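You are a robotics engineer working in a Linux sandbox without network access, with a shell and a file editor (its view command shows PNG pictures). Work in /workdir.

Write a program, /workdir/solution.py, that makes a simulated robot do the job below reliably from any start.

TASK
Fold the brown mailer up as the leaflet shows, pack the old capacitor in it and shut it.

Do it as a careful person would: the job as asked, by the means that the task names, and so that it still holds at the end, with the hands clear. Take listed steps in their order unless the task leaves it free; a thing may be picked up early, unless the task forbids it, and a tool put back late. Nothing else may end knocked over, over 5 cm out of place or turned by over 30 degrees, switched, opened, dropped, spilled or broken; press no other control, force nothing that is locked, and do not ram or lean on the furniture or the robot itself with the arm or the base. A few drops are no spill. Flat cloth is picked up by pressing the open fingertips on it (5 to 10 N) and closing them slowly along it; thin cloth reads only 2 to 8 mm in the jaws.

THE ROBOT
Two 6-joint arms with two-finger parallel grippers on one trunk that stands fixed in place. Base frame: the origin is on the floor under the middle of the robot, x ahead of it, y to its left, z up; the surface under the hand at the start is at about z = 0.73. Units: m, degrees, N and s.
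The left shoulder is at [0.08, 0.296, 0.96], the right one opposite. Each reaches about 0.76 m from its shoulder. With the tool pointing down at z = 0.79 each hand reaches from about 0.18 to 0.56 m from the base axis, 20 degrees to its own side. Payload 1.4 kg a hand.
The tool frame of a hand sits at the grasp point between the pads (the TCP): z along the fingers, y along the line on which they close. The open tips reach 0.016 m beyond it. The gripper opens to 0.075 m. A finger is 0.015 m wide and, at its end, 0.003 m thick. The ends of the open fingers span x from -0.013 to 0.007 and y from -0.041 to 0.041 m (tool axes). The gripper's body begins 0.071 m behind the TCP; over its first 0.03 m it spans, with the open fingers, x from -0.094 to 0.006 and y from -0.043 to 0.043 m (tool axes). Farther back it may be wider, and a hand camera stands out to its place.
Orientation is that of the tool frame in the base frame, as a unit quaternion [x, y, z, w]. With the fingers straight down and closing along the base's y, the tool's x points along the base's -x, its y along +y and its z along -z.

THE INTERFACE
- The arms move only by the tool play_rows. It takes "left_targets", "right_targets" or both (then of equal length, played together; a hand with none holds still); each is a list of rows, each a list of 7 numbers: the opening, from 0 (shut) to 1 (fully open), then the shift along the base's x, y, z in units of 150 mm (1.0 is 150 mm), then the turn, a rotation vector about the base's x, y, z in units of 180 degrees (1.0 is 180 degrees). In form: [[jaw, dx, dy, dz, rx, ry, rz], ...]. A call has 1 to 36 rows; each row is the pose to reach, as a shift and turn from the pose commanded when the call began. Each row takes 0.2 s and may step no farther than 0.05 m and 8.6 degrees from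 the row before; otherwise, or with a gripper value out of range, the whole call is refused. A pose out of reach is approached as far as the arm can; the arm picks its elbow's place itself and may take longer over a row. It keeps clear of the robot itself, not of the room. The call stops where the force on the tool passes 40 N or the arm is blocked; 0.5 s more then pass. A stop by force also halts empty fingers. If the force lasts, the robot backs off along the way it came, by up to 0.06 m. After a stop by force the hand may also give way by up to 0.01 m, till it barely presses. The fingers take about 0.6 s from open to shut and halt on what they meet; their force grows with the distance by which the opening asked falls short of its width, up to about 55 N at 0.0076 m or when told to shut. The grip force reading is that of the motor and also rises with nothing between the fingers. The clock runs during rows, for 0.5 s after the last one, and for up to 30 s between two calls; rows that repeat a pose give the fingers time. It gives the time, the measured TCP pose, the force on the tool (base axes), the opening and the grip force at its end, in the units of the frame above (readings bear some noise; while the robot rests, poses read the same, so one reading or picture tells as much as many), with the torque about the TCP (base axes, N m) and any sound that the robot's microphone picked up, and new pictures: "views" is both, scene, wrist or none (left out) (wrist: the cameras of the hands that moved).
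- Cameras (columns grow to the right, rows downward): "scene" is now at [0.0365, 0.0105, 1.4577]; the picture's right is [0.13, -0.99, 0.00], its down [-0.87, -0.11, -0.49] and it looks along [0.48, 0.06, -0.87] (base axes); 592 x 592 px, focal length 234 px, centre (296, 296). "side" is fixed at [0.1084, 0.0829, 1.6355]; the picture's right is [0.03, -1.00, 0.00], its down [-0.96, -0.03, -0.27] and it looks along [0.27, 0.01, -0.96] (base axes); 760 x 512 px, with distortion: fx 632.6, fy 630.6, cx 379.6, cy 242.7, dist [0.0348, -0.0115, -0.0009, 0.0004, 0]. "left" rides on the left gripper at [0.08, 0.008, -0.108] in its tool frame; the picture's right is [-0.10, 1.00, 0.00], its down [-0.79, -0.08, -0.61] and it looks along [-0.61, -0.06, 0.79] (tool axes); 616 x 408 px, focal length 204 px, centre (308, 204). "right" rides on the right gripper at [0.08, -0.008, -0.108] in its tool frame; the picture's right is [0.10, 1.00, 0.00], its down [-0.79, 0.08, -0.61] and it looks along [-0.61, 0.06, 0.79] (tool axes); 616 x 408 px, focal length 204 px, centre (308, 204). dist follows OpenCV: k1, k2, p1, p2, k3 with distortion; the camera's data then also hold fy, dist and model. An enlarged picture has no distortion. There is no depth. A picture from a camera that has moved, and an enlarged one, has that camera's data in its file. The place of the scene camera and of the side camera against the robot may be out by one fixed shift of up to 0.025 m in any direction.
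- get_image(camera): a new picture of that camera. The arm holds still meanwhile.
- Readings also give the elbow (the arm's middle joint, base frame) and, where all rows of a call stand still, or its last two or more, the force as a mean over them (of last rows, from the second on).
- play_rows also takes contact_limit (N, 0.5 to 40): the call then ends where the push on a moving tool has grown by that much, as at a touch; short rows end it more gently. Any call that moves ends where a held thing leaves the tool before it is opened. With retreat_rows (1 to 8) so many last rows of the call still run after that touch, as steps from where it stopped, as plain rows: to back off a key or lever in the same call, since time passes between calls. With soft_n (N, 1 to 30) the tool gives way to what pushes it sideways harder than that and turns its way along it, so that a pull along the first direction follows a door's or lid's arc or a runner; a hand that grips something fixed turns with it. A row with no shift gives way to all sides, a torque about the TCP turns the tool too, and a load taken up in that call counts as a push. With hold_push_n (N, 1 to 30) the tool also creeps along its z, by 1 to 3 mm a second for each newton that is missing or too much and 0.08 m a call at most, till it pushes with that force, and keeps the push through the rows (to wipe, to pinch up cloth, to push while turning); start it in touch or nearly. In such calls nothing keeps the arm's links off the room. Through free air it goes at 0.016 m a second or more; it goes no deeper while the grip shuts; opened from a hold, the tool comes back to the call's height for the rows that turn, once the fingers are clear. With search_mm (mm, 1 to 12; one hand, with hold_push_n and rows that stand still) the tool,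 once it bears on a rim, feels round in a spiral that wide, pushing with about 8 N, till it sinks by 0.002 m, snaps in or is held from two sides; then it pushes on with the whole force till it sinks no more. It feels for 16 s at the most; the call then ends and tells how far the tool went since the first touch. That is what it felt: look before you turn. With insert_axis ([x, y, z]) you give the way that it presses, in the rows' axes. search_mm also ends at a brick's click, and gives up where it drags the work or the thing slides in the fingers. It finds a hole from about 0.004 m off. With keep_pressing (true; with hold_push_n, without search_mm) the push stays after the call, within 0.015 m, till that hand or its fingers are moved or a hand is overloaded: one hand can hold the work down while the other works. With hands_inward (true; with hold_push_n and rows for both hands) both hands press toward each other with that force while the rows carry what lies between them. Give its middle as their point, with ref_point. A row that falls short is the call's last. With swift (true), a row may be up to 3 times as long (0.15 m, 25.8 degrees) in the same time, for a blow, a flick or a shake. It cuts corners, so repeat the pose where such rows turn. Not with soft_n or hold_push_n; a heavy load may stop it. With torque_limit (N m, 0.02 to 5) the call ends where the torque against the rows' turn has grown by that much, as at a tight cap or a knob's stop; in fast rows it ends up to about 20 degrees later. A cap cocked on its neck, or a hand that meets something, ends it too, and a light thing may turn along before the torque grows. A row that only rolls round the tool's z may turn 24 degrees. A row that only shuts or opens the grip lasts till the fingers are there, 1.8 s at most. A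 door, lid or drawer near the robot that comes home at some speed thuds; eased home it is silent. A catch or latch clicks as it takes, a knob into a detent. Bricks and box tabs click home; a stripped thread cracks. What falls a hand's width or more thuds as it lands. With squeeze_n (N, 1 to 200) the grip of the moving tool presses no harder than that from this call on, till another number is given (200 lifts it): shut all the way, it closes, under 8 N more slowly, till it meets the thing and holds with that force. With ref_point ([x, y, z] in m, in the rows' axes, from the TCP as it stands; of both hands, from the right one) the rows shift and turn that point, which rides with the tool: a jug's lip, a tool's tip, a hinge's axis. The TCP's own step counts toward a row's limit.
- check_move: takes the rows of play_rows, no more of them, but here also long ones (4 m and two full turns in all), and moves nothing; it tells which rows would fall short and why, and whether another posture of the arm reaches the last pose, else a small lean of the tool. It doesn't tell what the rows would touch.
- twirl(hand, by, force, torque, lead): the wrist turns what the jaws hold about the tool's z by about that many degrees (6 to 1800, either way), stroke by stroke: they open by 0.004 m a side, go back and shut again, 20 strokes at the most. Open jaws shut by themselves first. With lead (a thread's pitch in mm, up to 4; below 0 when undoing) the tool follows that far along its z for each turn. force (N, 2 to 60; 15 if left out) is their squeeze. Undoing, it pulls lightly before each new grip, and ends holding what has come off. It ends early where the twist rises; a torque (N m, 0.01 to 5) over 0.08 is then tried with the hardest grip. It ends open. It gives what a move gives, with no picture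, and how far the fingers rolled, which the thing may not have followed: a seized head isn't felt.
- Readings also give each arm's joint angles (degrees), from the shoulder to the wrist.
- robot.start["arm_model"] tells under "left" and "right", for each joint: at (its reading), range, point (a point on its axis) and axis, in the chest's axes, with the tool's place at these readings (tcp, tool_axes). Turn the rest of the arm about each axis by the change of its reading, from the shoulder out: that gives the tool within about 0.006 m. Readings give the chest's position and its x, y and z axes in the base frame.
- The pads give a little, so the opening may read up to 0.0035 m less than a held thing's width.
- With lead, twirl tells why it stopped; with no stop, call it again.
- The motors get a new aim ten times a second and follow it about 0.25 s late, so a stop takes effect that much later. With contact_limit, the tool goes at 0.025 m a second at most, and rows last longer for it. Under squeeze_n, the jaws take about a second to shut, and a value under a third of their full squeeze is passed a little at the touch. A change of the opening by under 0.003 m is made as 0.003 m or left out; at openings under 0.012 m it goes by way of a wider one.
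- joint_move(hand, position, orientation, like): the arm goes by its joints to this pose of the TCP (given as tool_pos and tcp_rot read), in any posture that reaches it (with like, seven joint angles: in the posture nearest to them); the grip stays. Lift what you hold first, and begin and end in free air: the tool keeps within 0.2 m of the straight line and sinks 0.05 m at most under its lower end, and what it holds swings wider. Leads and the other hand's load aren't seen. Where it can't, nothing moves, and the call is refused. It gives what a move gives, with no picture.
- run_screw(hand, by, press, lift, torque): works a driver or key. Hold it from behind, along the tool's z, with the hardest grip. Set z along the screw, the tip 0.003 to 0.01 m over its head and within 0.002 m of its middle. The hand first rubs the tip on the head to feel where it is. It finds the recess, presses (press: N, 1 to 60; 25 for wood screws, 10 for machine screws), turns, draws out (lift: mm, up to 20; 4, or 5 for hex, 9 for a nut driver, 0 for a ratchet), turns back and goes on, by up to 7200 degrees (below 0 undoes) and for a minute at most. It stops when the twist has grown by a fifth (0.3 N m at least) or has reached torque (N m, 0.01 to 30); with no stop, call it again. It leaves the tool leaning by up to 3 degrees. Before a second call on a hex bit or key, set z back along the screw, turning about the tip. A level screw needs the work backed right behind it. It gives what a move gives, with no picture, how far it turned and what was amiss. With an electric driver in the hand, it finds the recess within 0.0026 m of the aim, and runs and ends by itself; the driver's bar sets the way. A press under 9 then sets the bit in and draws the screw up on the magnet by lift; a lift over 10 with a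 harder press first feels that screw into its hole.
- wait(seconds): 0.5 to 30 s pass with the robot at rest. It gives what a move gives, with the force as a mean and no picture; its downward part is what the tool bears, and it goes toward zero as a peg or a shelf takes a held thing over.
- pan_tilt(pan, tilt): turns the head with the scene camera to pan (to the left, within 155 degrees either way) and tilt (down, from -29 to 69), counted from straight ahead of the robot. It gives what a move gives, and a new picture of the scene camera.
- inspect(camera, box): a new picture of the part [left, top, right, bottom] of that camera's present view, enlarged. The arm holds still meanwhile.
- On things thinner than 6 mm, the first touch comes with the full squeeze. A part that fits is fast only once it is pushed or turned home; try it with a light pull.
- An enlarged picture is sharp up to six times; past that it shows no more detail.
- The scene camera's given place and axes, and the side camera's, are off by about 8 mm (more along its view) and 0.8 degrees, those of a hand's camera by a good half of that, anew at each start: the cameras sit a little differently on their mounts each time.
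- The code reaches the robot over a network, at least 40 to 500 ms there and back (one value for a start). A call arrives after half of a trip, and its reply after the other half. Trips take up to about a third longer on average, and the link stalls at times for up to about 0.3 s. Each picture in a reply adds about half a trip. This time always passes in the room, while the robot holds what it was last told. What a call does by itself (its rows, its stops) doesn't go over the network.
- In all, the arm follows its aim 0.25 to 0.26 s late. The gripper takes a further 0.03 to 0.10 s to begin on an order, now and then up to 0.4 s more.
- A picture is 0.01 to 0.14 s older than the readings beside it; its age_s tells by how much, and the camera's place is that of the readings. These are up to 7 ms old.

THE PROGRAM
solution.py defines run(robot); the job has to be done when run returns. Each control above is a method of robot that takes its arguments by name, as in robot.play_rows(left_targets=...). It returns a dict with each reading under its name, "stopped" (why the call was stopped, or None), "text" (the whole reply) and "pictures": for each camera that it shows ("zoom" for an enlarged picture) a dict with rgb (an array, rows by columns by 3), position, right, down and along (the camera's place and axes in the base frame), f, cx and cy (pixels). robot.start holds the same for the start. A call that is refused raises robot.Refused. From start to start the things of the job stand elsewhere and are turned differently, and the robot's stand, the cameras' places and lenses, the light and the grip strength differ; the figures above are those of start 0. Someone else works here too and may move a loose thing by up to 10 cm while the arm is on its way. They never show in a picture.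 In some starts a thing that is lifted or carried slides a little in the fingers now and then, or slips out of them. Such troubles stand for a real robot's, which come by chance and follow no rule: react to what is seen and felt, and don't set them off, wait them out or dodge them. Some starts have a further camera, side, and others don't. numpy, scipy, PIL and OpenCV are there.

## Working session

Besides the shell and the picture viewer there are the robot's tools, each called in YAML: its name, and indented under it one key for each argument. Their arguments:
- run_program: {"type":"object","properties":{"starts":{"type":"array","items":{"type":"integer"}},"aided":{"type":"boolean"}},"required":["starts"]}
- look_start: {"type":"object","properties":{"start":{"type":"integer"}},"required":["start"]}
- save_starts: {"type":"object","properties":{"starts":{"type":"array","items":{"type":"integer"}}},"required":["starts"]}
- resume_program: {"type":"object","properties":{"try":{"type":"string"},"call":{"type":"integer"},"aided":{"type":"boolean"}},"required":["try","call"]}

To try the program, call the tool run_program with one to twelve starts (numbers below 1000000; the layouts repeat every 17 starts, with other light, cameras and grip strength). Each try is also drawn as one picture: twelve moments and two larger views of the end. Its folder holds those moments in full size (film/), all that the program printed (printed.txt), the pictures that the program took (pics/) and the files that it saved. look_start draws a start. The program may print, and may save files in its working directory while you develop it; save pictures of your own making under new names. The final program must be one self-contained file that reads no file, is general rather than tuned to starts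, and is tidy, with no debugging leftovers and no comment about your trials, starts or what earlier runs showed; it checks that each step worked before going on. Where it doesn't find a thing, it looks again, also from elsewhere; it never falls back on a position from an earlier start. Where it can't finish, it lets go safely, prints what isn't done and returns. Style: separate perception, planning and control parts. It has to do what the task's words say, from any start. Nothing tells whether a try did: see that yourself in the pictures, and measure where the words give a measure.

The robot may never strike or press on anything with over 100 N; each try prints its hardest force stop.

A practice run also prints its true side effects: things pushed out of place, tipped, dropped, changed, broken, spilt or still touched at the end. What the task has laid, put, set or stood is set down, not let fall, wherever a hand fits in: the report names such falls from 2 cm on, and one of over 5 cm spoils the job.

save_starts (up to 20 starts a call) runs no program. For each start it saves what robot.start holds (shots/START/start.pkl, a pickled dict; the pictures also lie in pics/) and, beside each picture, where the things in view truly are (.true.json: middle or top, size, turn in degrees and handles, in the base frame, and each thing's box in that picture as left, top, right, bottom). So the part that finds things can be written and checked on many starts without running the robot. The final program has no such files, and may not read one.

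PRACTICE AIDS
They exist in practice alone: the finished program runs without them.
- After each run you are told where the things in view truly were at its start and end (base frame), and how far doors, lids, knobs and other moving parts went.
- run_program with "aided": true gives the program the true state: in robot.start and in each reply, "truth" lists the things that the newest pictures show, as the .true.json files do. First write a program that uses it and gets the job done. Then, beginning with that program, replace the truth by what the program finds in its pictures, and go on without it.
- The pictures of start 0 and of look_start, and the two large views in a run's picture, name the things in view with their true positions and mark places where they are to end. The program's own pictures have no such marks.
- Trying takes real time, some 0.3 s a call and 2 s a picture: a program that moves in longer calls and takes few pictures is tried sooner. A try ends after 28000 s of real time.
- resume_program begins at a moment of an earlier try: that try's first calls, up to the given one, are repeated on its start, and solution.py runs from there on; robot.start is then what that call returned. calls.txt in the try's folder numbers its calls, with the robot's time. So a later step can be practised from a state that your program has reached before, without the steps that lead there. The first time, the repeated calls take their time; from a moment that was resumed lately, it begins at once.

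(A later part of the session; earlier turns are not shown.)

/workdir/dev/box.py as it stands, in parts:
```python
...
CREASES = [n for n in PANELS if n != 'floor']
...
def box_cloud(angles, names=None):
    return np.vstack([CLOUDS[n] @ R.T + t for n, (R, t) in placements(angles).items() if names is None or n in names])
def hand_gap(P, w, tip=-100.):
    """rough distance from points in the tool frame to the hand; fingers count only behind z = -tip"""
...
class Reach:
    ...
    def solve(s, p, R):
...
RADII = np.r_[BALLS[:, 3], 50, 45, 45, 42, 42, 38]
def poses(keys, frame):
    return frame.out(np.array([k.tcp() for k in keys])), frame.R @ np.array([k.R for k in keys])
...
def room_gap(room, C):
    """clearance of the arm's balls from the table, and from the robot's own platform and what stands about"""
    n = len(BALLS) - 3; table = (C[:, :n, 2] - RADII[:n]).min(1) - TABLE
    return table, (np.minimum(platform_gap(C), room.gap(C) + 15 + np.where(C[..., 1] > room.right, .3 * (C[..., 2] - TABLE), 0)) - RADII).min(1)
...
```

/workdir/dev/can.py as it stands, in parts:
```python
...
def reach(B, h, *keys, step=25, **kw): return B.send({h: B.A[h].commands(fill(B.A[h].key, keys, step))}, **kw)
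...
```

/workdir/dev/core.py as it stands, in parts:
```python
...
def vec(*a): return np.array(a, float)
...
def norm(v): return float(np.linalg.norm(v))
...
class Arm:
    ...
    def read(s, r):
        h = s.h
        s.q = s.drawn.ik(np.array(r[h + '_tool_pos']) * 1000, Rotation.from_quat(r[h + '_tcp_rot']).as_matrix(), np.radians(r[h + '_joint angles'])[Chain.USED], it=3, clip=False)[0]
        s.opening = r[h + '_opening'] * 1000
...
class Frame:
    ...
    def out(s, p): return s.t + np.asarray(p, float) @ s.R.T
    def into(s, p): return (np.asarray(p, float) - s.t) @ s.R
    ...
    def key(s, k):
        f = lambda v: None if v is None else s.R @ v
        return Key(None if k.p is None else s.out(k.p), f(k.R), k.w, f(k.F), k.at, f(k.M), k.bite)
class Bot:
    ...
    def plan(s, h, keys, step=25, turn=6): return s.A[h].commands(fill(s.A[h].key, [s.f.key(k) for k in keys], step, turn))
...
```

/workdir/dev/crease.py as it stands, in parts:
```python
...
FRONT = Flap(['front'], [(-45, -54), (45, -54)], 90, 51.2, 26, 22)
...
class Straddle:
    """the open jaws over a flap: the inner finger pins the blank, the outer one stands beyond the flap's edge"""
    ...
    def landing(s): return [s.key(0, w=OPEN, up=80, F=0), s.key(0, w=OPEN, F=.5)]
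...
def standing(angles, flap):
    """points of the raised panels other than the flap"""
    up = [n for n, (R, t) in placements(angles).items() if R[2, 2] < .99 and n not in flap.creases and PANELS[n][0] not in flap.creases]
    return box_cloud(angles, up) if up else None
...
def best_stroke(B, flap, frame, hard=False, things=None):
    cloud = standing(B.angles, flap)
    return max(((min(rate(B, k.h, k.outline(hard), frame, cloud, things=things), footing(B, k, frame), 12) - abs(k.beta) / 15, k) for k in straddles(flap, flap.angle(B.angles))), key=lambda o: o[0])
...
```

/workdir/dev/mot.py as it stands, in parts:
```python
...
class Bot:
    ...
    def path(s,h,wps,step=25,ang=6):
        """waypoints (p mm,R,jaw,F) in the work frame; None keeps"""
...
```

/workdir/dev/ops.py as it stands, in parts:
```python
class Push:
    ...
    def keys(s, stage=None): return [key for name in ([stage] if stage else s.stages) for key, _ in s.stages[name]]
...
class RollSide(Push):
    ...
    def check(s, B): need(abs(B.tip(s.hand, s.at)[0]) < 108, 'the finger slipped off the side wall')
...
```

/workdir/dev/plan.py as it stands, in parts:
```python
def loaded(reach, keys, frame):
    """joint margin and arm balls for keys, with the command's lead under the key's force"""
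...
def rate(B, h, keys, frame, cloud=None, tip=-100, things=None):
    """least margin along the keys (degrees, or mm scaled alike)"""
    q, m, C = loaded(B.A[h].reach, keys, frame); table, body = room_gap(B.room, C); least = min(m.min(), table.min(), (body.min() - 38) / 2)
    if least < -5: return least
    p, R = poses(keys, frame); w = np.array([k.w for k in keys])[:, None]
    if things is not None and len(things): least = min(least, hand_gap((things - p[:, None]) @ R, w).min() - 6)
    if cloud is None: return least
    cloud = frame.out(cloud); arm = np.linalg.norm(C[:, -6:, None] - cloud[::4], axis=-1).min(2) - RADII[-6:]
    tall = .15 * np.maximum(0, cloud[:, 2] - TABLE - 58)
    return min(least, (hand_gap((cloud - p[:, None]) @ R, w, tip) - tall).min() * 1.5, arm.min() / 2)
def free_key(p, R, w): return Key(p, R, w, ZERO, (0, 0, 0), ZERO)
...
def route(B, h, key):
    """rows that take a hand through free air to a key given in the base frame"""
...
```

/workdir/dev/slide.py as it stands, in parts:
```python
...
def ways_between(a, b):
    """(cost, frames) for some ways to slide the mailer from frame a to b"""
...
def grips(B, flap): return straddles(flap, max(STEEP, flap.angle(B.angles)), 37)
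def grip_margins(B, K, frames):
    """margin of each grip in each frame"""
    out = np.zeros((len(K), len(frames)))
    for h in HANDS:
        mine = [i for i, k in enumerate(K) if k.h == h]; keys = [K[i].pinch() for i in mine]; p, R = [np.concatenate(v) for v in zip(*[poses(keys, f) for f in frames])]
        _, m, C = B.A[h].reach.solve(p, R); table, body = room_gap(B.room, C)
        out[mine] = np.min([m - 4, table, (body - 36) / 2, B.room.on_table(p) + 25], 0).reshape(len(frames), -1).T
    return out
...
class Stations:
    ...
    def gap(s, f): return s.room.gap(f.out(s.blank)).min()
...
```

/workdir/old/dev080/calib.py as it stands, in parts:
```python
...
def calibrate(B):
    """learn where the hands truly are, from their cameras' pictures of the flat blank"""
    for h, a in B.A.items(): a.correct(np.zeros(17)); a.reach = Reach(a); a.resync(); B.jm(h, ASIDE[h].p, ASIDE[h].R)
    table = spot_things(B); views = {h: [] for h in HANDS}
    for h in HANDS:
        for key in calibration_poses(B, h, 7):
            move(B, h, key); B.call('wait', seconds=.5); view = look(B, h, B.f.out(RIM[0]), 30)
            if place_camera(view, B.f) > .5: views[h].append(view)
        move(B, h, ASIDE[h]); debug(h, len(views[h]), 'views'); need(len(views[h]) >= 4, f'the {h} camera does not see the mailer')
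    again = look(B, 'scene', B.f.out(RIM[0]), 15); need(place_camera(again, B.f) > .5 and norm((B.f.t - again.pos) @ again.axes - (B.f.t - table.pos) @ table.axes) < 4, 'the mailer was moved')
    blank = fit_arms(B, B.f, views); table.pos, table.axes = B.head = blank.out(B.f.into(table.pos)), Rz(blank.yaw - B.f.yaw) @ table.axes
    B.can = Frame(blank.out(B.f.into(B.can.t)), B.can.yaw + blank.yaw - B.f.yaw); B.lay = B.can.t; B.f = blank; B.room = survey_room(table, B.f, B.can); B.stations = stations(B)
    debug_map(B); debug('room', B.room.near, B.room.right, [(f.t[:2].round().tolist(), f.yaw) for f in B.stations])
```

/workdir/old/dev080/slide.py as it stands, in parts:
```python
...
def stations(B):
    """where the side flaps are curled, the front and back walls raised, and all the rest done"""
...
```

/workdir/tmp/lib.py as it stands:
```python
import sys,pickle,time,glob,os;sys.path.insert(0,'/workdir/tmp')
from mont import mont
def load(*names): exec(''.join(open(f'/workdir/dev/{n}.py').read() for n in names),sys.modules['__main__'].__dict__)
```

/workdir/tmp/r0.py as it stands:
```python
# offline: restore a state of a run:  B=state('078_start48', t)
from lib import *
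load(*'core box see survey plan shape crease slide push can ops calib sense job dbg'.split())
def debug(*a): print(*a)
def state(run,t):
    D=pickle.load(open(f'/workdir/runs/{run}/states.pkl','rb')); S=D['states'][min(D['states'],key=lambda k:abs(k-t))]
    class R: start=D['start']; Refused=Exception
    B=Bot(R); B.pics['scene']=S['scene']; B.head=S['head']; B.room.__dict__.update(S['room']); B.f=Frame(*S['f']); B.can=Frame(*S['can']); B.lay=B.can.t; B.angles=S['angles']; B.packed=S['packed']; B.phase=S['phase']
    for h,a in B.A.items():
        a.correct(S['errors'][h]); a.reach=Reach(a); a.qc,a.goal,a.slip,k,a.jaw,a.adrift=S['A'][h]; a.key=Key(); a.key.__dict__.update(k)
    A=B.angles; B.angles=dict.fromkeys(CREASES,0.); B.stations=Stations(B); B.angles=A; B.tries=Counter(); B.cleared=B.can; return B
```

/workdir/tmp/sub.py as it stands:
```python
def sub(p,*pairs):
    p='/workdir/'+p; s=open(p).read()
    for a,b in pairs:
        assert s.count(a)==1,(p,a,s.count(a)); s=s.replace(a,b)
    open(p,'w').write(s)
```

```bash
cd /workdir; grep -c 'class Stations' dev/slide.py; grep -c 'def swung' dev/ops.py; grep -c platform_gap dev/plan.py dev/box.py
sed -i 's/B\.stations = stations(B)/B.stations = Stations(B)/; s/B\.stations=stations(B)/B.stations=Stations(B)/; s/for f in B\.stations\]/for f in (*B.stations.curling.values(), B.stations.walls)]/' dev/calib.py dev/dbg.py tmp/dry.py tmp/r0.py
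./b.sh; cd tmp; (OMP_NUM_THREADS=1 timeout 500 python3 dry.py 2 0 1 3 4 5 6 7 8 > d_a.txt 2>&1 &); OMP_NUM_THREADS=1 timeout 500 python3 dry.py 14 9 10 11 12 13 15 16 > d_b.txt 2>&1; sleep 25; cat d_a.txt d_b.txt | cut -c1-80; for i in $(seq 0 16); do echo $i $(grep '^room' dry$i.txt) $(grep '^stroke' dry$i.txt | sed 's/.*score//' | tr '\n' ' '); done; grep -A12 -m1 'folding the wings' dry0.txt | cut -c1-120
```

```text
1
1
dev/plan.py:1
dev/box.py:2
2 t 982 real 14 dict_values([1, 5, 5, 2, 1, 4, 2, 2, 2, 1, 2, 1, 1]) fw=85 bw=85
0 t 978 real 14 dict_values([1, 5, 3, 4, 1, 4, 2, 2, 2, 1, 2, 1, 1]) fw=85 bw=85
1 t 1031 real 20 dict_values([1, 5, 5, 4, 1, 4, 2, 2, 2, 1, 2, 1, 1]) fw=85 bw=8
3 t 1011 real 15 dict_values([1, 5, 6, 2, 1, 4, 2, 2, 2, 1, 2, 1, 1]) fw=85 bw=8
4 t 950 real 13 dict_values([1, 5, 4, 2, 1, 4, 2, 2, 2, 1, 2, 1, 1]) fw=85 bw=85
5 t 1021 real 15 dict_values([1, 5, 4, 4, 1, 4, 2, 2, 2, 1, 2, 1, 1]) fw=85 bw=8
6 t 971 real 16 dict_values([1, 7, 4, 2, 1, 4, 2, 2, 2, 1, 2, 1, 1]) fw=85 bw=85
7 t 1000 real 14 dict_values([1, 5, 5, 4, 1, 4, 2, 2, 2, 1, 2, 1, 1]) fw=85 bw=8
8 t 981 real 13 dict_values([1, 5, 5, 2, 1, 4, 2, 2, 2, 1, 2, 1, 1]) fw=85 bw=85
14 t 980 real 13 dict_values([1, 5, 4, 2, 1, 4, 2, 2, 2, 1, 2, 1, 1]) fw=85 bw=8
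9 t 945 real 12 dict_values([1, 5, 4, 2, 1, 4, 2, 2, 2, 1, 2, 1, 1]) fw=85 bw=85
10 t 1029 real 12 dict_values([1, 5, 4, 4, 1, 4, 2, 2, 2, 1, 2, 1, 1]) fw=85 bw=
11 t 994 real 13 dict_values([1, 7, 3, 2, 1, 4, 2, 2, 2, 1, 2, 1, 1]) fw=85 bw=8
12 t 986 real 12 dict_values([1, 5, 3, 4, 1, 4, 2, 2, 2, 1, 2, 1, 1]) fw=85 bw=8
13 t 939 real 14 dict_values([1, 5, 3, 2, 1, 4, 2, 2, 2, 1, 2, 1, 1]) fw=85 bw=8
15 t 926 real 12 dict_values([1, 5, 3, 2, 1, 4, 2, 2, 2, 1, 2, 1, 1]) fw=85 bw=8
16 t 1023 real 27 dict_values([1, 7, 4, 2, 1, 4, 2, 2, 2, 1, 2, 1, 1]) fw=85 bw=
0 room 192 -398 [([355.0, 0.0], -90), ([355.0, 0.0], -90), ([388.0, 40.0], -151)] 9 8 7 7 -1 -2 7 2 2
1 room 300 -346 [([400.0, 0.0], -90), ([400.0, 0.0], -90), ([432.0, 40.0], -151)] 5 5 3 6 1 1 9 2 1
2 room 200 -446 [([355.0, -25.0], -90), ([355.0, -25.0], -90), ([388.0, 40.0], -151)] 4 4 9 8 4 3 -0
3 room 252 -346 [([400.0, 0.0], -90), ([400.0, 0.0], -90), ([388.0, 40.0], -151)] 5 5 10 8 5 4 1
4 room 252 -298 [([400.0, 17.0], -90), ([400.0, 17.0], -90), ([388.0, 54.0], -151)] 2 2 7 8 4 1 1
5 room 304 -298 [([400.0, 17.0], -90), ([400.0, 17.0], -90), ([436.0, 54.0], -151)] 5 5 5 4 -2 -1 6 1 -1
6 room 300 -398 [([400.0, 0.0], -90), ([400.0, 0.0], -90), ([432.0, 40.0], -151)] 4 5 2 9 8 6 7 2 0
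7 room 200 -398 [([355.0, 0.0], -90), ([355.0, 0.0], -90), ([388.0, 40.0], -151)] 12 12 9 9 -1 -1 5 2 2
8 room 252 -398 [([400.0, 0.0], -90), ([400.0, 0.0], -90), ([388.0, 40.0], -151)] 2 2 9 10 5 1 2
9 room 200 -398 [([355.0, 0.0], -90), ([355.0, 0.0], -90), ([388.0, 40.0], -151)] 1 0 4 4 5 3 1
10 room 304 -346 [([400.0, 0.0], -90), ([400.0, 0.0], -90), ([436.0, 40.0], -151)] 6 5 4 10 1 1 7 2 -0
11 room 300 -398 [([400.0, 0.0], -90), ([400.0, 0.0], -90), ([432.0, 40.0], -151)] 3 3 9 9 8 6 6 2 0
12 room 252 -454 [([400.0, 0.0], -90), ([400.0, 0.0], -90), ([388.0, 40.0], -151)] 11 10 8 10 -1 -2 6 2 2
13 room 300 -346 [([400.0, 0.0], -90), ([400.0, 0.0], -90), ([432.0, 40.0], -151)] -0 -1 8 7 11 1 0
14 room 204 -398 [([355.0, -25.0], -90), ([355.0, -25.0], -90), ([388.0, 40.0], -151)] 5 4 5 4 10 2 3
15 room 200 -450 [([355.0, 0.0], -90), ([355.0, 0.0], -90), ([388.0, 40.0], -151)] 4 4 9 4 4 3 1
16 room 300 -398 [([400.0, 0.0], -90), ([400.0, 0.0], -90), ([432.0, 40.0], -151)] 1 1 2 -2 -3 10 8 1 0
## folding the wings call 696 @844
  fitted 7->7 
   = 417,18 yaw -95.2 can 417,18,730 fw=85 bw=85 l=4 tf=26 rfe=88 rbe=88 row=90 rwt=90 riw=90 lfe=88 lbe=88 low=90 lwt=9
## folding the wings call 712 @878
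  fitted -3->3 [[-8, 0, 12], [16, -4, 8], [24, 0, 0], [0, 0, 0]]
   = 417,18 yaw -95.2 can 417,18,730 fw=85 bw=85 l=4 tf=26 rfe=88 rbe=88 row=90 rwt=90 riw=90 rlw=88 lfe=88 lbe=88 low=9
## folding the tuck flap call 728 @919
  fitted 7->7 
   = 417,18 yaw -95.2 can 417,18,730 fw=85 bw=85 l=-12 tf=57 rfe=88 rbe=88 row=90 rwt=90 riw=90 rlw=88 lfe=88 lbe=88 low
## shutting the lid call 741 @950
   = 417,18 yaw -95.2 can 417,18,730 fw=85 bw=85 l=91 tf=87 rfe=88 rbe=88 row=90 rwt=90 riw=90 rlw=88 lfe=88 lbe=88 low=
end
```

```bash
cd /workdir; awk '$0 ~ /^ *(28[89]|29[0-9]|30[0-3])[ :.]/' runs/080_start78/calls.txt | cut -c1-220; cat st.sh; ls runs/080_start78/ runs/080_start78/film; cd tmp; cat > c82.py <<'EOF'
exec(open("r0.py").read())
B=state('080_start82',100); S=B.stations; B.angles=dict.fromkeys(CREASES,0.)
for fl,f in S.curling.items(): print(f.t,f.yaw,S.gap(f),best_stroke(B,fl,f)[0])
print(S.walls.t,S.gap(S.walls))
EOF
OMP_NUM_THREADS=1 python3 c82.py; cd ..; for r in runs/080_*; do awk '/raising the back wall/{p=1} p&&/^slide/{print FILENAME, prev, $0; exit} /^   =/{prev=$0}' $r/log.txt | sed 's/runs.080_start//; s/.log.txt//; s/can [^ ]* [^ ]* //; s/call.*ag [0-9.]*//; s/rfe.*riw/riw/; s/lfe.*liw/liw/' | cut -c1-150; done
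```

```text
288 627.8 s play_rows
289 628.2 s inspect
290 632.5 s play_rows
291 633.9 s wait
292 636.4 s play_rows
293 637.5 s joint_move
294 643.4 s play_rows
295 644.5 s joint_move
296 645.6 s play_rows
297 647.0 s wait
298 647.4 s inspect
299 647.9 s inspect
300 648.5 s inspect
301 650.1 s inspect
302 654.6 s play_rows
303 655.0 s inspect
st () 
{ 
    awk -v c="call $2 @" '/^##/{p=index($0,c)>0} p' runs/$1/log.txt | cut -c1-${3:-140}
}
runs/080_start78/:
calls.txt
data.pkl
film
film.png
log.txt
pics
printed.txt
solution.py
states.pkl

runs/080_start78/film:
00_0s.png
01_47s.png
02_82s.png
03_145s.png
04_237s.png
05_335s.png
06_524s.png
07_687s.png
08_849s.png
09_1049s.png
10_1227s.png
11_1494s.png
[340.  50. 730.] -75 20.0 6.85960771353952
[340.  75. 730.] -105 20.7876 9.555613016084429
[388.  40. 730.] 37.562798
69    = 434,25 yaw 206.6 fw=89 bw=90 tf=25 riw=63 liw=28  slide front right [ 45. -54.] 10 -1 score 9 to [420.   0.] 270
70    = 396,18 yaw 205.7 fw=90 bw=88 tf=25 riw=25 liw=29  slide front right [ 45. -54.] 0 -1 score 10 to [420.   0.] 270
71    = 388,36 yaw -151.9 fw=86 bw=89 tf=29 riw=27 liw=30  slide front right [ 45. -54.] 10 -1 score 9 to [420.   0.] -90
72    = 389,53 yaw -153.1 fw=91 bw=88 tf=26 riw=31 liw=29  slide front right [ 45. -54.] 10 -1 score 9 to [420.   0.] -90
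73    = 445,54 yaw -152.0 fw=90 bw=92 tf=33 riw=61 liw=27  slide front left [ 45. -54.] 0 1 score -1 to [420.   0.] -90
75    = 371,30 yaw -150.7 fw=87 bw=90 tf=23 riw=23 liw=53  slide front right [ 45. -54.] 0 -1 score 9 to [420.   0.] -90
77    = 389,38 yaw -151.4 fw=92 bw=88 tf=26 riw=24 liw=29  slide front right [-45. -54.] 30 -1 score 8 to [420.   0.] -90
78    = 450,21 yaw -148.6 fw=76 bw=93 tf=24 riw=64 liw=26  slide front left [ 45. -54.] 0 1 score 1 to [420.   0.] -90
80    = 397,35 yaw -151.9 fw=91 bw=88 tf=29 riw=55 liw=33  slide front right [ 45. -54.] 10 -1 score 9 to [420.   0.] -90
83    = 392,26 yaw -155.4 fw=87 bw=88 tf=31 riw=27 liw=27  slide front right [ 45. -54.] 10 -1 score 9 to [420.   0.] -90
84    = 441,43 yaw 207.5 fw=91 bw=90 tf=30 riw=60 liw=32  slide front right [ 45. -54.] 10 -1 score 3 to [420.   0.] 270
```

```bash
cd /workdir/tmp; cat > c78.py <<'EOF'
exec(open("r0.py").read())
for run,t in (('080_start78',618),):
    B=state(run,t); print(B.f.t,B.f.yaw)
    k=Straddle(FRONT,'left',vec(45,-54,0),0,1,B.angles['front'],37); keys=k.landing(); q,m,C=loaded(B.A['left'].reach,keys,B.f); print(q,m,room_gap(B.room,C))
    cloud=B.f.out(standing(B.angles,FRONT)); p,R=poses(keys,B.f); print(hand_gap((cloud-p[:,None])@R,75).min(1)); print((np.linalg.norm(C[:, -6:, None] - cloud[::4], axis=-1).min(2) - RADII[-6:]))
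    print(B.f.into(C[1][-9:]), B.f.into(C[1][14]))
    for kk in grips(B,FRONT):
        if abs(kk.beta)<=10: print(kk.h,kk.e[:2],kk.beta,kk.flip,round(rate(B,kk.h,kk.landing(),B.f,standing(B.angles,FRONT))),grip_margins(B,[kk,*[j for j in grips(B,FRONT) if j.h!=kk.h][:1]],ways_between(B.f,B.stations.rest)[0][1]).min(1)[0].round())
    a=B.A['left']; rows=route(B,'left',B.f.key(keys[0])); p,R=poses(rows,Frame()); q,m,C=a.reach.solve(p,R); cl=B.f.out(box_cloud(B.angles))
    print(np.c_[p,q,hand_gap((cl-p[:,None])@R,75).min(1),(np.linalg.norm(C[:, -6:, None] - cl, axis=-1).min(2) - RADII[-6:]).min(1)][::2].round())
EOF
OMP_NUM_THREADS=1 python3 c78.py
```

```text
[450.3  20.6 730. ] -148.57446716778517
[[  44.    36.    92.5   51.5   90.  -104.5]
 [  44.    45.3   97.2   37.5   90.  -104.5]] [14.3 14.3] (array([168.,  88.]), array([132.3, 131. ]))
[21.5 39.2]
[[350.2 294.3 234.2 178.9 124.   41.9]
 [307.6 249.6 186.7 126.7  64.    1.7]]
[[  53.   -54.5   34. ]
 [  65.   -54.5   61. ]
 [ 110.   -54.5   81. ]
 [ 138.3 -244.7  417.3]
 [ 126.  -197.2  377.8]
 [ 113.7 -149.6  338.3]
 [ 101.3 -102.   298.8]
 [  89.   -54.4  259.3]
 [  77.7  -10.9  185.3]] [-41.  -54.5 135. ]
left [-45. -54.] -10 1 -6 -5.0
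left [-45. -54.] -10 -1 1 -8.0
left [-45. -54.] 0 1 2 -1.0
left [-45. -54.] 0 -1 2 -11.0
left [-45. -54.] 10 1 1 1.0
left [-45. -54.] 10 -1 -2 -15.0
left [ 45. -54.] -10 1 -2 6.0
left [ 45. -54.] -10 -1 1 -19.0
left [ 45. -54.] 0 1 1 4.0
left [ 45. -54.] 0 -1 2 -21.0
left [ 45. -54.] 10 1 1 -6.0
left [ 45. -54.] 10 -1 -6 -24.0
right [-45. -54.] -10 1 -48 -67.0
right [-45. -54.] -10 -1 -40 -42.0
right [-45. -54.] 0 1 -47 -66.0
right [-45. -54.] 0 -1 -29 -30.0
right [-45. -54.] 10 1 -47 -66.0
right [-45. -54.] 10 -1 -18 -17.0
right [ 45. -54.] -10 1 -46 -66.0
right [ 45. -54.] -10 -1 -18 -12.0
right [ 45. -54.] 0 1 -44 -66.0
right [ 45. -54.] 0 -1 -1 -0.0
right [ 45. -54.] 10 1 -44 -66.0
right [ 45. -54.] 10 -1 -6 12.0
[[283. 287. 975. -18.   3. 110.  75.  63.  16. 240. 404.]
 [290. 281. 961. -13.   6. 109.  73.  65.   6. 225. 372.]
 [299. 274. 947.  -8.   9. 107.  71.  68.  -5. 180. 338.]
 [310. 265. 933.  -2.  11. 106.  69.  70. -15. 145. 303.]
 [322. 254. 920.   3.  14. 104.  67.  72. -26. 133. 267.]
 [336. 239. 906.   9.  17. 102.  65.  75. -36. 149. 231.]
 [351. 221. 894.  14.  20. 101.  63.  77. -47. 155. 194.]
 [364. 198. 881.  20.  23.  99.  61.  80. -57. 106. 160.]
 [376. 170. 869.  25.  26.  98.  58.  82. -68.  59. 129.]
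 [384. 138. 858.  31.  29.  96.  56.  84. -78.  40.  99.]
 [388. 102. 846.  36.  32.  95.  54.  87. -89.  31.  73.]
 [386.  64. 835.  41.  35.  93.  52.  89. -99.  28.  50.]]
```

```bash
cd /workdir; python3 - <<'EOF'
import sys; sys.path.insert(0,'tmp')
from sub import sub
sub('dev/plan.py',("arm.min() / 2)","(arm.min() - 12) / 2)"))
EOF
cat dev/see.py dev/shape.py; cat mk.sh
```

```text
def lookup(image, uv, outside=np.nan):
    flat = uv.reshape(-1, uv.shape[-2], 2).astype('f4')
    return cv2.remap(image, flat, None, cv2.INTER_LINEAR, borderMode=cv2.BORDER_CONSTANT, borderValue=(outside,) * 4).reshape(uv.shape[:-1] + image.shape[2:])
class View:
    """a picture and the place of its camera; `brown` is bright on card and about zero on all that is grey, white or black"""
    def __init__(s, pic, pos, axes):
        s.pos = pos; s.axes = axes; s.f = pic['f']; s.centre = vec(pic['cx'], pic['cy']) - .5
        s.rgb = cv2.GaussianBlur(pic['rgb'].astype('f4'), (0, 0), .7); small = cv2.resize(s.rgb, None, fx=.125, fy=.125, interpolation=cv2.INTER_AREA).reshape(-1, 3)
        small = small[small[:, 1] > .6 * np.median(small[:, 1])]; s.cast = np.percentile(small[:, 0] / (small[:, 2] + 1), 15)
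        s.brown = (s.rgb[..., 0] - s.cast * s.rgb[..., 2]) / np.percentile(small[:, 0], 60)
    def project(s, P):
        d = (P - s.pos) @ s.axes; return d[..., :2] / np.maximum(d[..., 2:], 1) * s.f + s.centre
    def scale(s, P): return s.f / np.maximum((P - s.pos) @ s.axes[:, 2], 1)
    def move(s, x, about):
        Q = expm(x[3:]); s.pos = about + Q @ (s.pos - about) + x[:3]; s.axes = Q @ s.axes
    def flow(s, P, n):
        """how fast a point's image moves along n as the point moves along each axis"""
        d = (P - s.pos) @ s.axes; z = np.maximum(d[..., 2:], 1)
        return np.concatenate([n, -(n * d[..., :2]).sum(-1, keepdims=True) / z], -1) @ s.axes.T * s.f / z
def rim_samples(outline, step):
    """points along an anticlockwise outline, with their tangents"""
    A = np.array(outline, float); P = []; T = []
    for a, b in zip(A, np.roll(A, -1, 0)):
        L = norm(b - a); n = int(round(L / step))
        if L > 5: P += [a + (b - a) * (1 + (L - 2) * (k + .5) / n) / L for k in range(n)]; T += [(b - a) / L] * n
    return np.c_[P, np.zeros(len(P))], np.c_[T, np.zeros(len(P))]
def blank_map():
    """which panel lies where on the flat blank, in squares of 0.5 mm"""
    labels = np.full((1200, 1200), -1, 'i2')
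    for i, panel in enumerate(PANELS.values()): cv2.fillPoly(labels, [np.round((np.array(panel[3]) + 300) * 16 - 4).astype('i4')], i, shift=3)
    return labels
BLANK = blank_map()
def panel_at(P):
    i = np.clip((P[..., :2] + 300) * 2, 0, 1199).astype(int); return BLANK[i[..., 1], i[..., 0]]
SLOTS = [[(sx * 87.2 + a, sy * 28.3 + b) for a, b in ((-2.3, -11.2), (-2.3, 11.2), (2.3, 11.2), (2.3, -11.2))] for sx in (1, -1) for sy in (1, -1)]
def blank_rim():
    P, T = [np.vstack(v) for v in zip(*[rim_samples(outline, 4) for outline in [v[3] for v in PANELS.values()] + SLOTS])]; N = cross(T, UP)
    free = (panel_at(P + 3 * N) < 0) & (panel_at(P + 6 * N) < 0) | (np.arange(len(P)) >= len(P) - 48)
    return P[free] + 3 * UP, T[free], N[free]
RIM = blank_rim()
def peak(g):
    """place and height of each row's maximum"""
    k = np.clip(g.argmax(1), 1, g.shape[1] - 2); i = np.arange(len(g)); a, m, c = g[i, k - 1], g[i, k], g[i, k + 1]
    return k + np.clip((a - c) / np.minimum(a - 2 * m + c, -1e-6) / 2, -.5, .5), np.where(m >= np.maximum(a, c), m, 0)
def across_edge(view, P, T, N):
    """image points of edge samples and the outward normals there"""
    uv = view.project(P); t = view.project(P + T) - uv; n = t[..., ::-1] * (1, -1) / np.maximum(np.linalg.norm(t, axis=-1, keepdims=True), 1e-6)
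    return uv, n * np.sign((n * (view.project(P + N) - uv)).sum(-1, keepdims=True))
def place_camera(view, frame, reaches=(45, 45, 30, 20, 12, 8, 5, 3, 3)):
    """move a view's camera till the rim of the flat blank matches; gives the share of the rim that does"""
    P, T, N = frame.out(RIM[0]), RIM[1] @ frame.R.T, RIM[2] @ frame.R.T
    for reach in reaches:
        uv, n = across_edge(view, P, T, N); way = np.arange(-reach - 1.5, reach + 1.6, .5); b = lookup(view.brown, uv[:, None] + way[:, None] * n[:, None])
        k, height = peak(np.nan_to_num(b[:, :-6] - b[:, 6:]) * np.exp(-(way[3:-3] / reach) ** 2 / 2)); off = k / 2 - reach
        seen = (height > .08) & (lookup(view.rgb[..., 0], (uv + (off[:, None] + 7) * n)[None])[0] > 45)
        g = -view.flow(P, n); J = np.c_[g, cross(P - view.pos, g)]; x = np.zeros(6); prior = (reach / 5 / vec(15, 15, 15, .08, .08, .08)) ** 2
        for spread in (3, 2, 1.5, 1, 1, 1):
            w = seen / (1 + ((off - J @ x) / (spread * max(.5, reach / 8))) ** 2) ** 2; x = np.linalg.solve(J.T * w @ J + np.diag(prior), J.T * w @ off)
        view.move(x, view.pos)
    return (seen & (abs(off - J @ x) < 1.2)).mean()
def panel_rims(step=5):
    """samples of every panel's outline: panel, point, tangent, and whether the edge is a cut one and not a crease"""
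    parts = [rim_samples(panel[3], step) for panel in PANELS.values()]; P, T = [np.vstack(v) for v in zip(*parts)]
    owner = np.repeat(np.arange(len(parts)), [len(p) for p, _ in parts]); beyond = panel_at(P + 2 * cross(T, UP)); names = list(PANELS)
    joined = [j >= 0 and (PANELS[names[i]][0] == names[j] or PANELS[names[j]][0] == names[i]) for i, j in zip(owner, beyond)]
    return owner, P, T, ~np.array(joined)
RIMS = panel_rims()
def lineage(name): return [name] + lineage(PANELS[name][0]) if name != 'floor' else []
CARRIES = np.array([[crease in lineage(name) for crease in CREASES] for name in PANELS])
FACES = [(i, np.c_[panel[3], np.full(len(panel[3]), z)]) for i, panel in enumerate(PANELS.values()) for z in (-1.5, 1.5)]
CORNERS = np.vstack([P for _, P in FACES]), np.concatenate([[i] * len(P) for i, P in FACES]), np.cumsum([len(P) for _, P in FACES])[:-1]
SWING = {'front': (0, 130), 'back': (0, 130), 'lid': (-40, 95), 'tuck': (-10, 120), 'front ear': (-90, 125), 'back ear': (-90, 125), 'outer': (0, 95), 'top': (0, 95), 'inner': (0, 105), 'wing': (-20, 150)}
class Shape:
    """the mailer at a frame, with its creases at given angles"""
    def __init__(s, frame, angles):
        s.frame = frame; s.angles = angles; R, t = map(np.array, zip(*placements(angles).values())); s.R = frame.R @ R; s.t = frame.out(t)
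        s.corners = s.place(*CORNERS[:2])
    def place(s, P, panel): return s.turn(P, panel) + s.t[panel]
    def turn(s, v, panel): return np.einsum('nij,nj->ni', s.R[panel], v)
    def shifted(s, x):
        return Shape(Frame(s.frame.t + (*x[:2], 0), s.frame.yaw + x[2]), {name: s.angles[name] + d for name, d in zip(CREASES, np.r_[x[3:], np.zeros(len(CREASES))])})
    def speeds(s, P, panel):
        """how points on panels move with the frame's x, y and yaw and with each crease (per mm or degree)"""
        creases = [PANELS[name] for name in CREASES]; own = np.arange(1, len(PANELS))
        pivot = np.vstack([s.frame.t, s.place(np.array([(*c[1], 0) for c in creases]), own)]); axis = np.vstack([UP, s.turn(np.array([(c[2][1], -c[2][0], 0) for c in creases]), own)])
        turning = np.radians(cross(axis, P[:, None] - pivot)) * np.c_[np.ones(len(P)), CARRIES[panel]][..., None]
        return np.concatenate([np.broadcast_to([X, Y], (len(P), 2, 3)), turning], 1)
    def silhouette(s, view, scale):
        mask = np.zeros((np.array(view.card.shape) * scale).astype(int), 'u1'); uv = np.round(((view.project(s.corners) + .5) * scale - .5).clip(-4000, 4000) * 16).astype('i4')
        for face in np.split(uv, CORNERS[2]): cv2.fillPoly(mask, [face], 1, shift=4)
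        return mask
    def hides(s, eye, P, panel):
        """whether other panels lie between the eye and points on panels"""
        e = np.einsum('ki,kij->kj', eye - s.t, s.R)[:, None]; d = (P - eye) @ s.R; u = -e[..., 2] / np.where(d[..., 2] == 0, 1e-9, d[..., 2]); index = np.arange(len(s.R))[:, None]
        return ((panel_at(e + u[..., None] * d) == index) & (u > 0) & (u < 1 - 2 / np.linalg.norm(P - eye, axis=1)) & (index != panel)).any(0)
    def rims(s, view):
        """all outline samples with their panel's normal and outward direction"""
        panel, P, T, cut = RIMS; T = s.turn(T, panel); up = s.R[panel, :, 2]; return s.place(P, panel), T, cross(T, up), up
    def inner_edges(s, view):
        """the cut edges in sight: panel, point, image point and image normal"""
        panel, _, _, cut = RIMS; P, T, N, up = [v[cut] for v in s.rims(view)]; panel = panel[cut]; ray = view.pos - P
        P = P + 1.5 * up * (np.sign((ray * up).sum(1)) * ((ray * N).sum(1) < 0))[:, None]; seen = ~s.hides(view.pos, P, panel)
        return panel[seen], P[seen], *across_edge(view, P[seen], T[seen], N[seen])
    def outer_edges(s, view):
        """the edges that bound the silhouette, likewise"""
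        P, T, N, up = s.rims(view); _, n = across_edge(view, P, T, N); P = P + 1.5 * up * np.sign((view.flow(P, n) * up).sum(1))[:, None]; uv = view.project(P)
        free = lookup(s.silhouette(view, 2).astype('f4'), (uv + 1.2 * n)[None] * 2 + .5)[0] < .3
        return RIMS[0][free], P[free], (uv - .6 * n * RIMS[3][:, None])[free], n[free]
    def overlap(s, views):
        """the card less the background that the silhouettes cover, in square mm"""
        return sum(view.coarse[s.silhouette(view, .5) > 0].sum() * 4 / view.scale(s.frame.t) ** 2 for view in views)
    def edge_match(s, views):
        return sum(np.nansum(lookup(view.lines, s.inner_edges(view)[2][None])) for view in views)
    def worth(s, views): return s.overlap(views) + 40 * s.edge_match(views)
    def agreement(s, views):
        """the share of the silhouettes' edges in sight that have card within and none without"""
        sides = np.hstack([lookup(view.card, uv + vec(-2, 2.5)[:, None, None] * n, 0) for view in views for _, _, uv, n in [s.outer_edges(view)]])
        return ((sides[0] > 0) & (sides[1] < 0)).sum() / max(50, sides.all(0).sum())
class Sight(View):
    """a view prepared for fitting the mailer: `card` is 1 on card, -1 off it and 0 where the robot is in the way; `lines` marks edges within the card"""
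    def prepare(s, blind, doubt):
        s.doubt = doubt; rgb = s.rgb + 4; s.card = np.clip((np.log(rgb[..., 0] / rgb[..., 2] / s.cast) - .33) / .12, -1, 1) * ~blind
        s.coarse = cv2.resize(s.card, None, fx=.5, fy=.5, interpolation=cv2.INTER_AREA); light = np.log(rgb[..., :2].mean(-1) + 6)
        busy = np.clip(np.hypot(cv2.Sobel(light, cv2.CV_32F, 1, 0), cv2.Sobel(light, cv2.CV_32F, 0, 1)) / 8 / .07 - .2, 0, 1)
        within = cv2.erode(cv2.morphologyEx((s.card > 0).astype('u1'), cv2.MORPH_CLOSE, np.ones((7, 7), 'u1')), np.ones((7, 7), 'u1'))
        s.busy = cv2.GaussianBlur(busy, (0, 0), 1) * within; s.lines = (cv2.GaussianBlur(busy, (0, 0), 1.6) - .3) * within; return s
    def rays(s):
        v, u = np.indices(s.brown.shape, 'f4'); return np.stack([(u - s.centre[0]) / s.f, (v - s.centre[1]) / s.f, np.ones_like(u)], -1) @ s.axes.T.astype('f4')
def blind_spots(view, hand=None, balls=()):
    """the pixels in which the robot's platform, the camera's own hand (a key) or the arms' balls may hide the table"""
    rays = view.rays(); rays /= np.linalg.norm(rays, axis=-1, keepdims=True)
    blind = (rays[..., 2] < 0) & (view.pos[0] + rays[..., 0] * (895 - view.pos[2]) / np.minimum(rays[..., 2], -1e-3) < 158)
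    if hand: eye = (view.pos - hand.p) @ hand.R; blind |= behind_hand(eye, eye + 400 * rays @ hand.R, hand.w)
    for C in balls:
        for centre, radius in zip(C - view.pos, RADII): blind |= rays @ centre > np.sqrt(max(0, centre @ centre - radius ** 2))
    return blind
def slide_onto(shape, views, sizes=(16, 8, 4, 2)):
    """shift and turn the shape till its silhouettes cover the card best"""
    best = shape.overlap(views)
    for size in sizes:
        for _ in range(8):
            trials = [shape.shifted(size * d) for d in np.vstack([np.diag([1, 1, .45]), -np.diag([1, 1, .45])])]; scores = [trial.overlap(views) for trial in trials]
            if max(scores) <= best: break
            best = max(scores); shape = trials[np.argmax(scores)]
    return shape
def swing(shape, views, name, expected, toll):
    """the shape with one crease at the angle that matches best; leaving the expected angle costs a toll"""
    def worth(angle):
        trial = Shape(shape.frame, {**shape.angles, name: angle})
        if trial.corners[:, 2].min() < min(TABLE - 6, shape.corners[:, 2].min()): return -np.inf
        return trial.worth(views) - toll * min(1, abs(angle - expected) / 20)
    low, high = SWING[name if name in SWING else name[0]]; best = max([shape.angles[name], *np.arange(low, high + 1, 6.)], key=worth)
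    return Shape(shape.frame, {**shape.angles, name: max((best, best - 2, best + 2), key=worth)})
def edge_pulls(shape, view, reach):
    """for each edge sample: how it moves in the picture with the shape, how far off the picture's edge lies, and how sure that is"""
    way = np.arange(-reach - 3, reach + 3.1, .5); out = []
    for (panel, P, uv, n), image in ((shape.outer_edges(view), view.card), (shape.inner_edges(view), view.busy)):
        if not len(P): continue
        b = np.nan_to_num(lookup(image, uv[:, None] + way[:, None] * n[:, None]))
        strength = np.maximum(0, b[:, 3:-9] - b[:, 9:-3] - 1) if image is view.card else np.maximum(0, b[:, 6:-6] - .5 * (b[:, :-12] + b[:, 12:]) - .05)
        out.append((np.c_[np.einsum('nj,nkj->nk', view.flow(P, n), shape.speeds(P, panel)), n], strength))
    return [np.vstack(v) for v in zip(*out)] + [way[6:-6]]
def refine(shape, views, expected, spread, reaches=(8, 6, 4, 3, 3)):
    """fit the frame and all creases to the edges in the pictures; gives the shape and the doubt left in each of its numbers"""
    n = 3 + len(CREASES); shifts = np.zeros(2 * len(views)); weight = 1 / np.r_[spread, np.repeat([view.doubt for view in views], 2)] ** 2
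    for reach in reaches:
        J = []; strength = []
        for i, view in enumerate(views):
            moves, s, way = edge_pulls(shape, view, reach); J.append(np.zeros((len(s), len(weight)))); J[-1][:, [*range(n), n + 2 * i, n + 2 * i + 1]] = moves; strength.append(s)
        J = np.vstack(J); strength = np.vstack(strength); aim = np.r_[0, 0, 0, [expected[name] - shape.angles[name] for name in CREASES], 0 * shifts]; x = np.r_[np.zeros(n), shifts]
        for width in reach * vec(.7, .5, .35):
            pull = strength * np.exp(-((way - (J @ x)[:, None]) / width) ** 2 / 2); mass = pull.sum(1); off = pull @ way / (mass + 1e-9); w = mass / (mass + 1) / 4
            H = J.T * w @ J + np.diag(weight); x = np.linalg.solve(H, J.T * w @ off + weight * aim)
        shape = shape.shifted(x[:n]); shifts = x[n:]
    return shape, np.sqrt(np.diag(np.linalg.inv(H)))[:n]
def side_creases(s): return [(kind, s) for kind in ('front ear', 'back ear', 'outer', 'top', 'inner')]
def locked(A, s): return A['outer', s] > 80 and A['top', s] + A['inner', s] > 165
def fit_side(shape, views, s):
    """the shape with a side either locked or standing open, whichever matches better"""
    outer, top, inner = side_creases(s)[2:]; was = locked(shape.angles, s); shut = Shape(shape.frame, {**shape.angles, **dict.fromkeys(side_creases(s), 90.)})
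    def settled(guess):
        for name in (outer, inner) * 2: guess = swing(guess, views, name, guess.angles[name], 100)
        return guess
    rolled = [Shape(shape.frame, {**shape.angles, outer: o, top: t, inner: i}) for o in range(10, 85, 10) for t, i in ((3, 50), (3, 70), (3, 90), (35, 60), (35, 80))]
    rolled = max(map(settled, sorted(rolled, key=lambda guess: -guess.worth(views))[:3]), key=lambda guess: guess.worth(views))
    if was or rolled.worth(views) > (shape := settled(shape)).worth(views) + 150: shape = rolled
    return shut if shut.worth(views) + (400 if was else -400) > shape.worth(views) else shape
def fit_mailer(views, frame, angles, loose):
    """the shape that the views show, sought from the expected one; the loose creases may be anywhere"""
    shape = slide_onto(Shape(frame, angles), views)
    for name in CREASES:
        if name in loose and name[0] != 'top' and not (name[0] in ('outer', 'inner') and ('outer', name[1]) in loose): shape = swing(shape, views, name, angles[name], 100)
    for s in (1, -1):
        if ('outer', s) in loose: shape = fit_side(shape, views, s)
    shape = slide_onto(shape, views, (4, 2)); fixed = [name for s in (1, -1) if locked(shape.angles, s) for name in side_creases(s)]
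    if shape.angles['lid'] > 75: fixed += ['tuck', ('wing', 1), ('wing', -1)]
    for name in CREASES:
        if name[0] != 'top' and name not in fixed: shape = swing(shape, views, name, angles[name], 100 if name in loose else 500)
    spread = [20, 20, 10] + [.3 if name in fixed else 3 if name[0] == 'top' else 8 for name in CREASES]
    return refine(shape, views, shape.angles, spread)[0]
#!/bin/bash
cd /workdir; for f in "$@"; do cat dev/$f.py; done > solution.py
```

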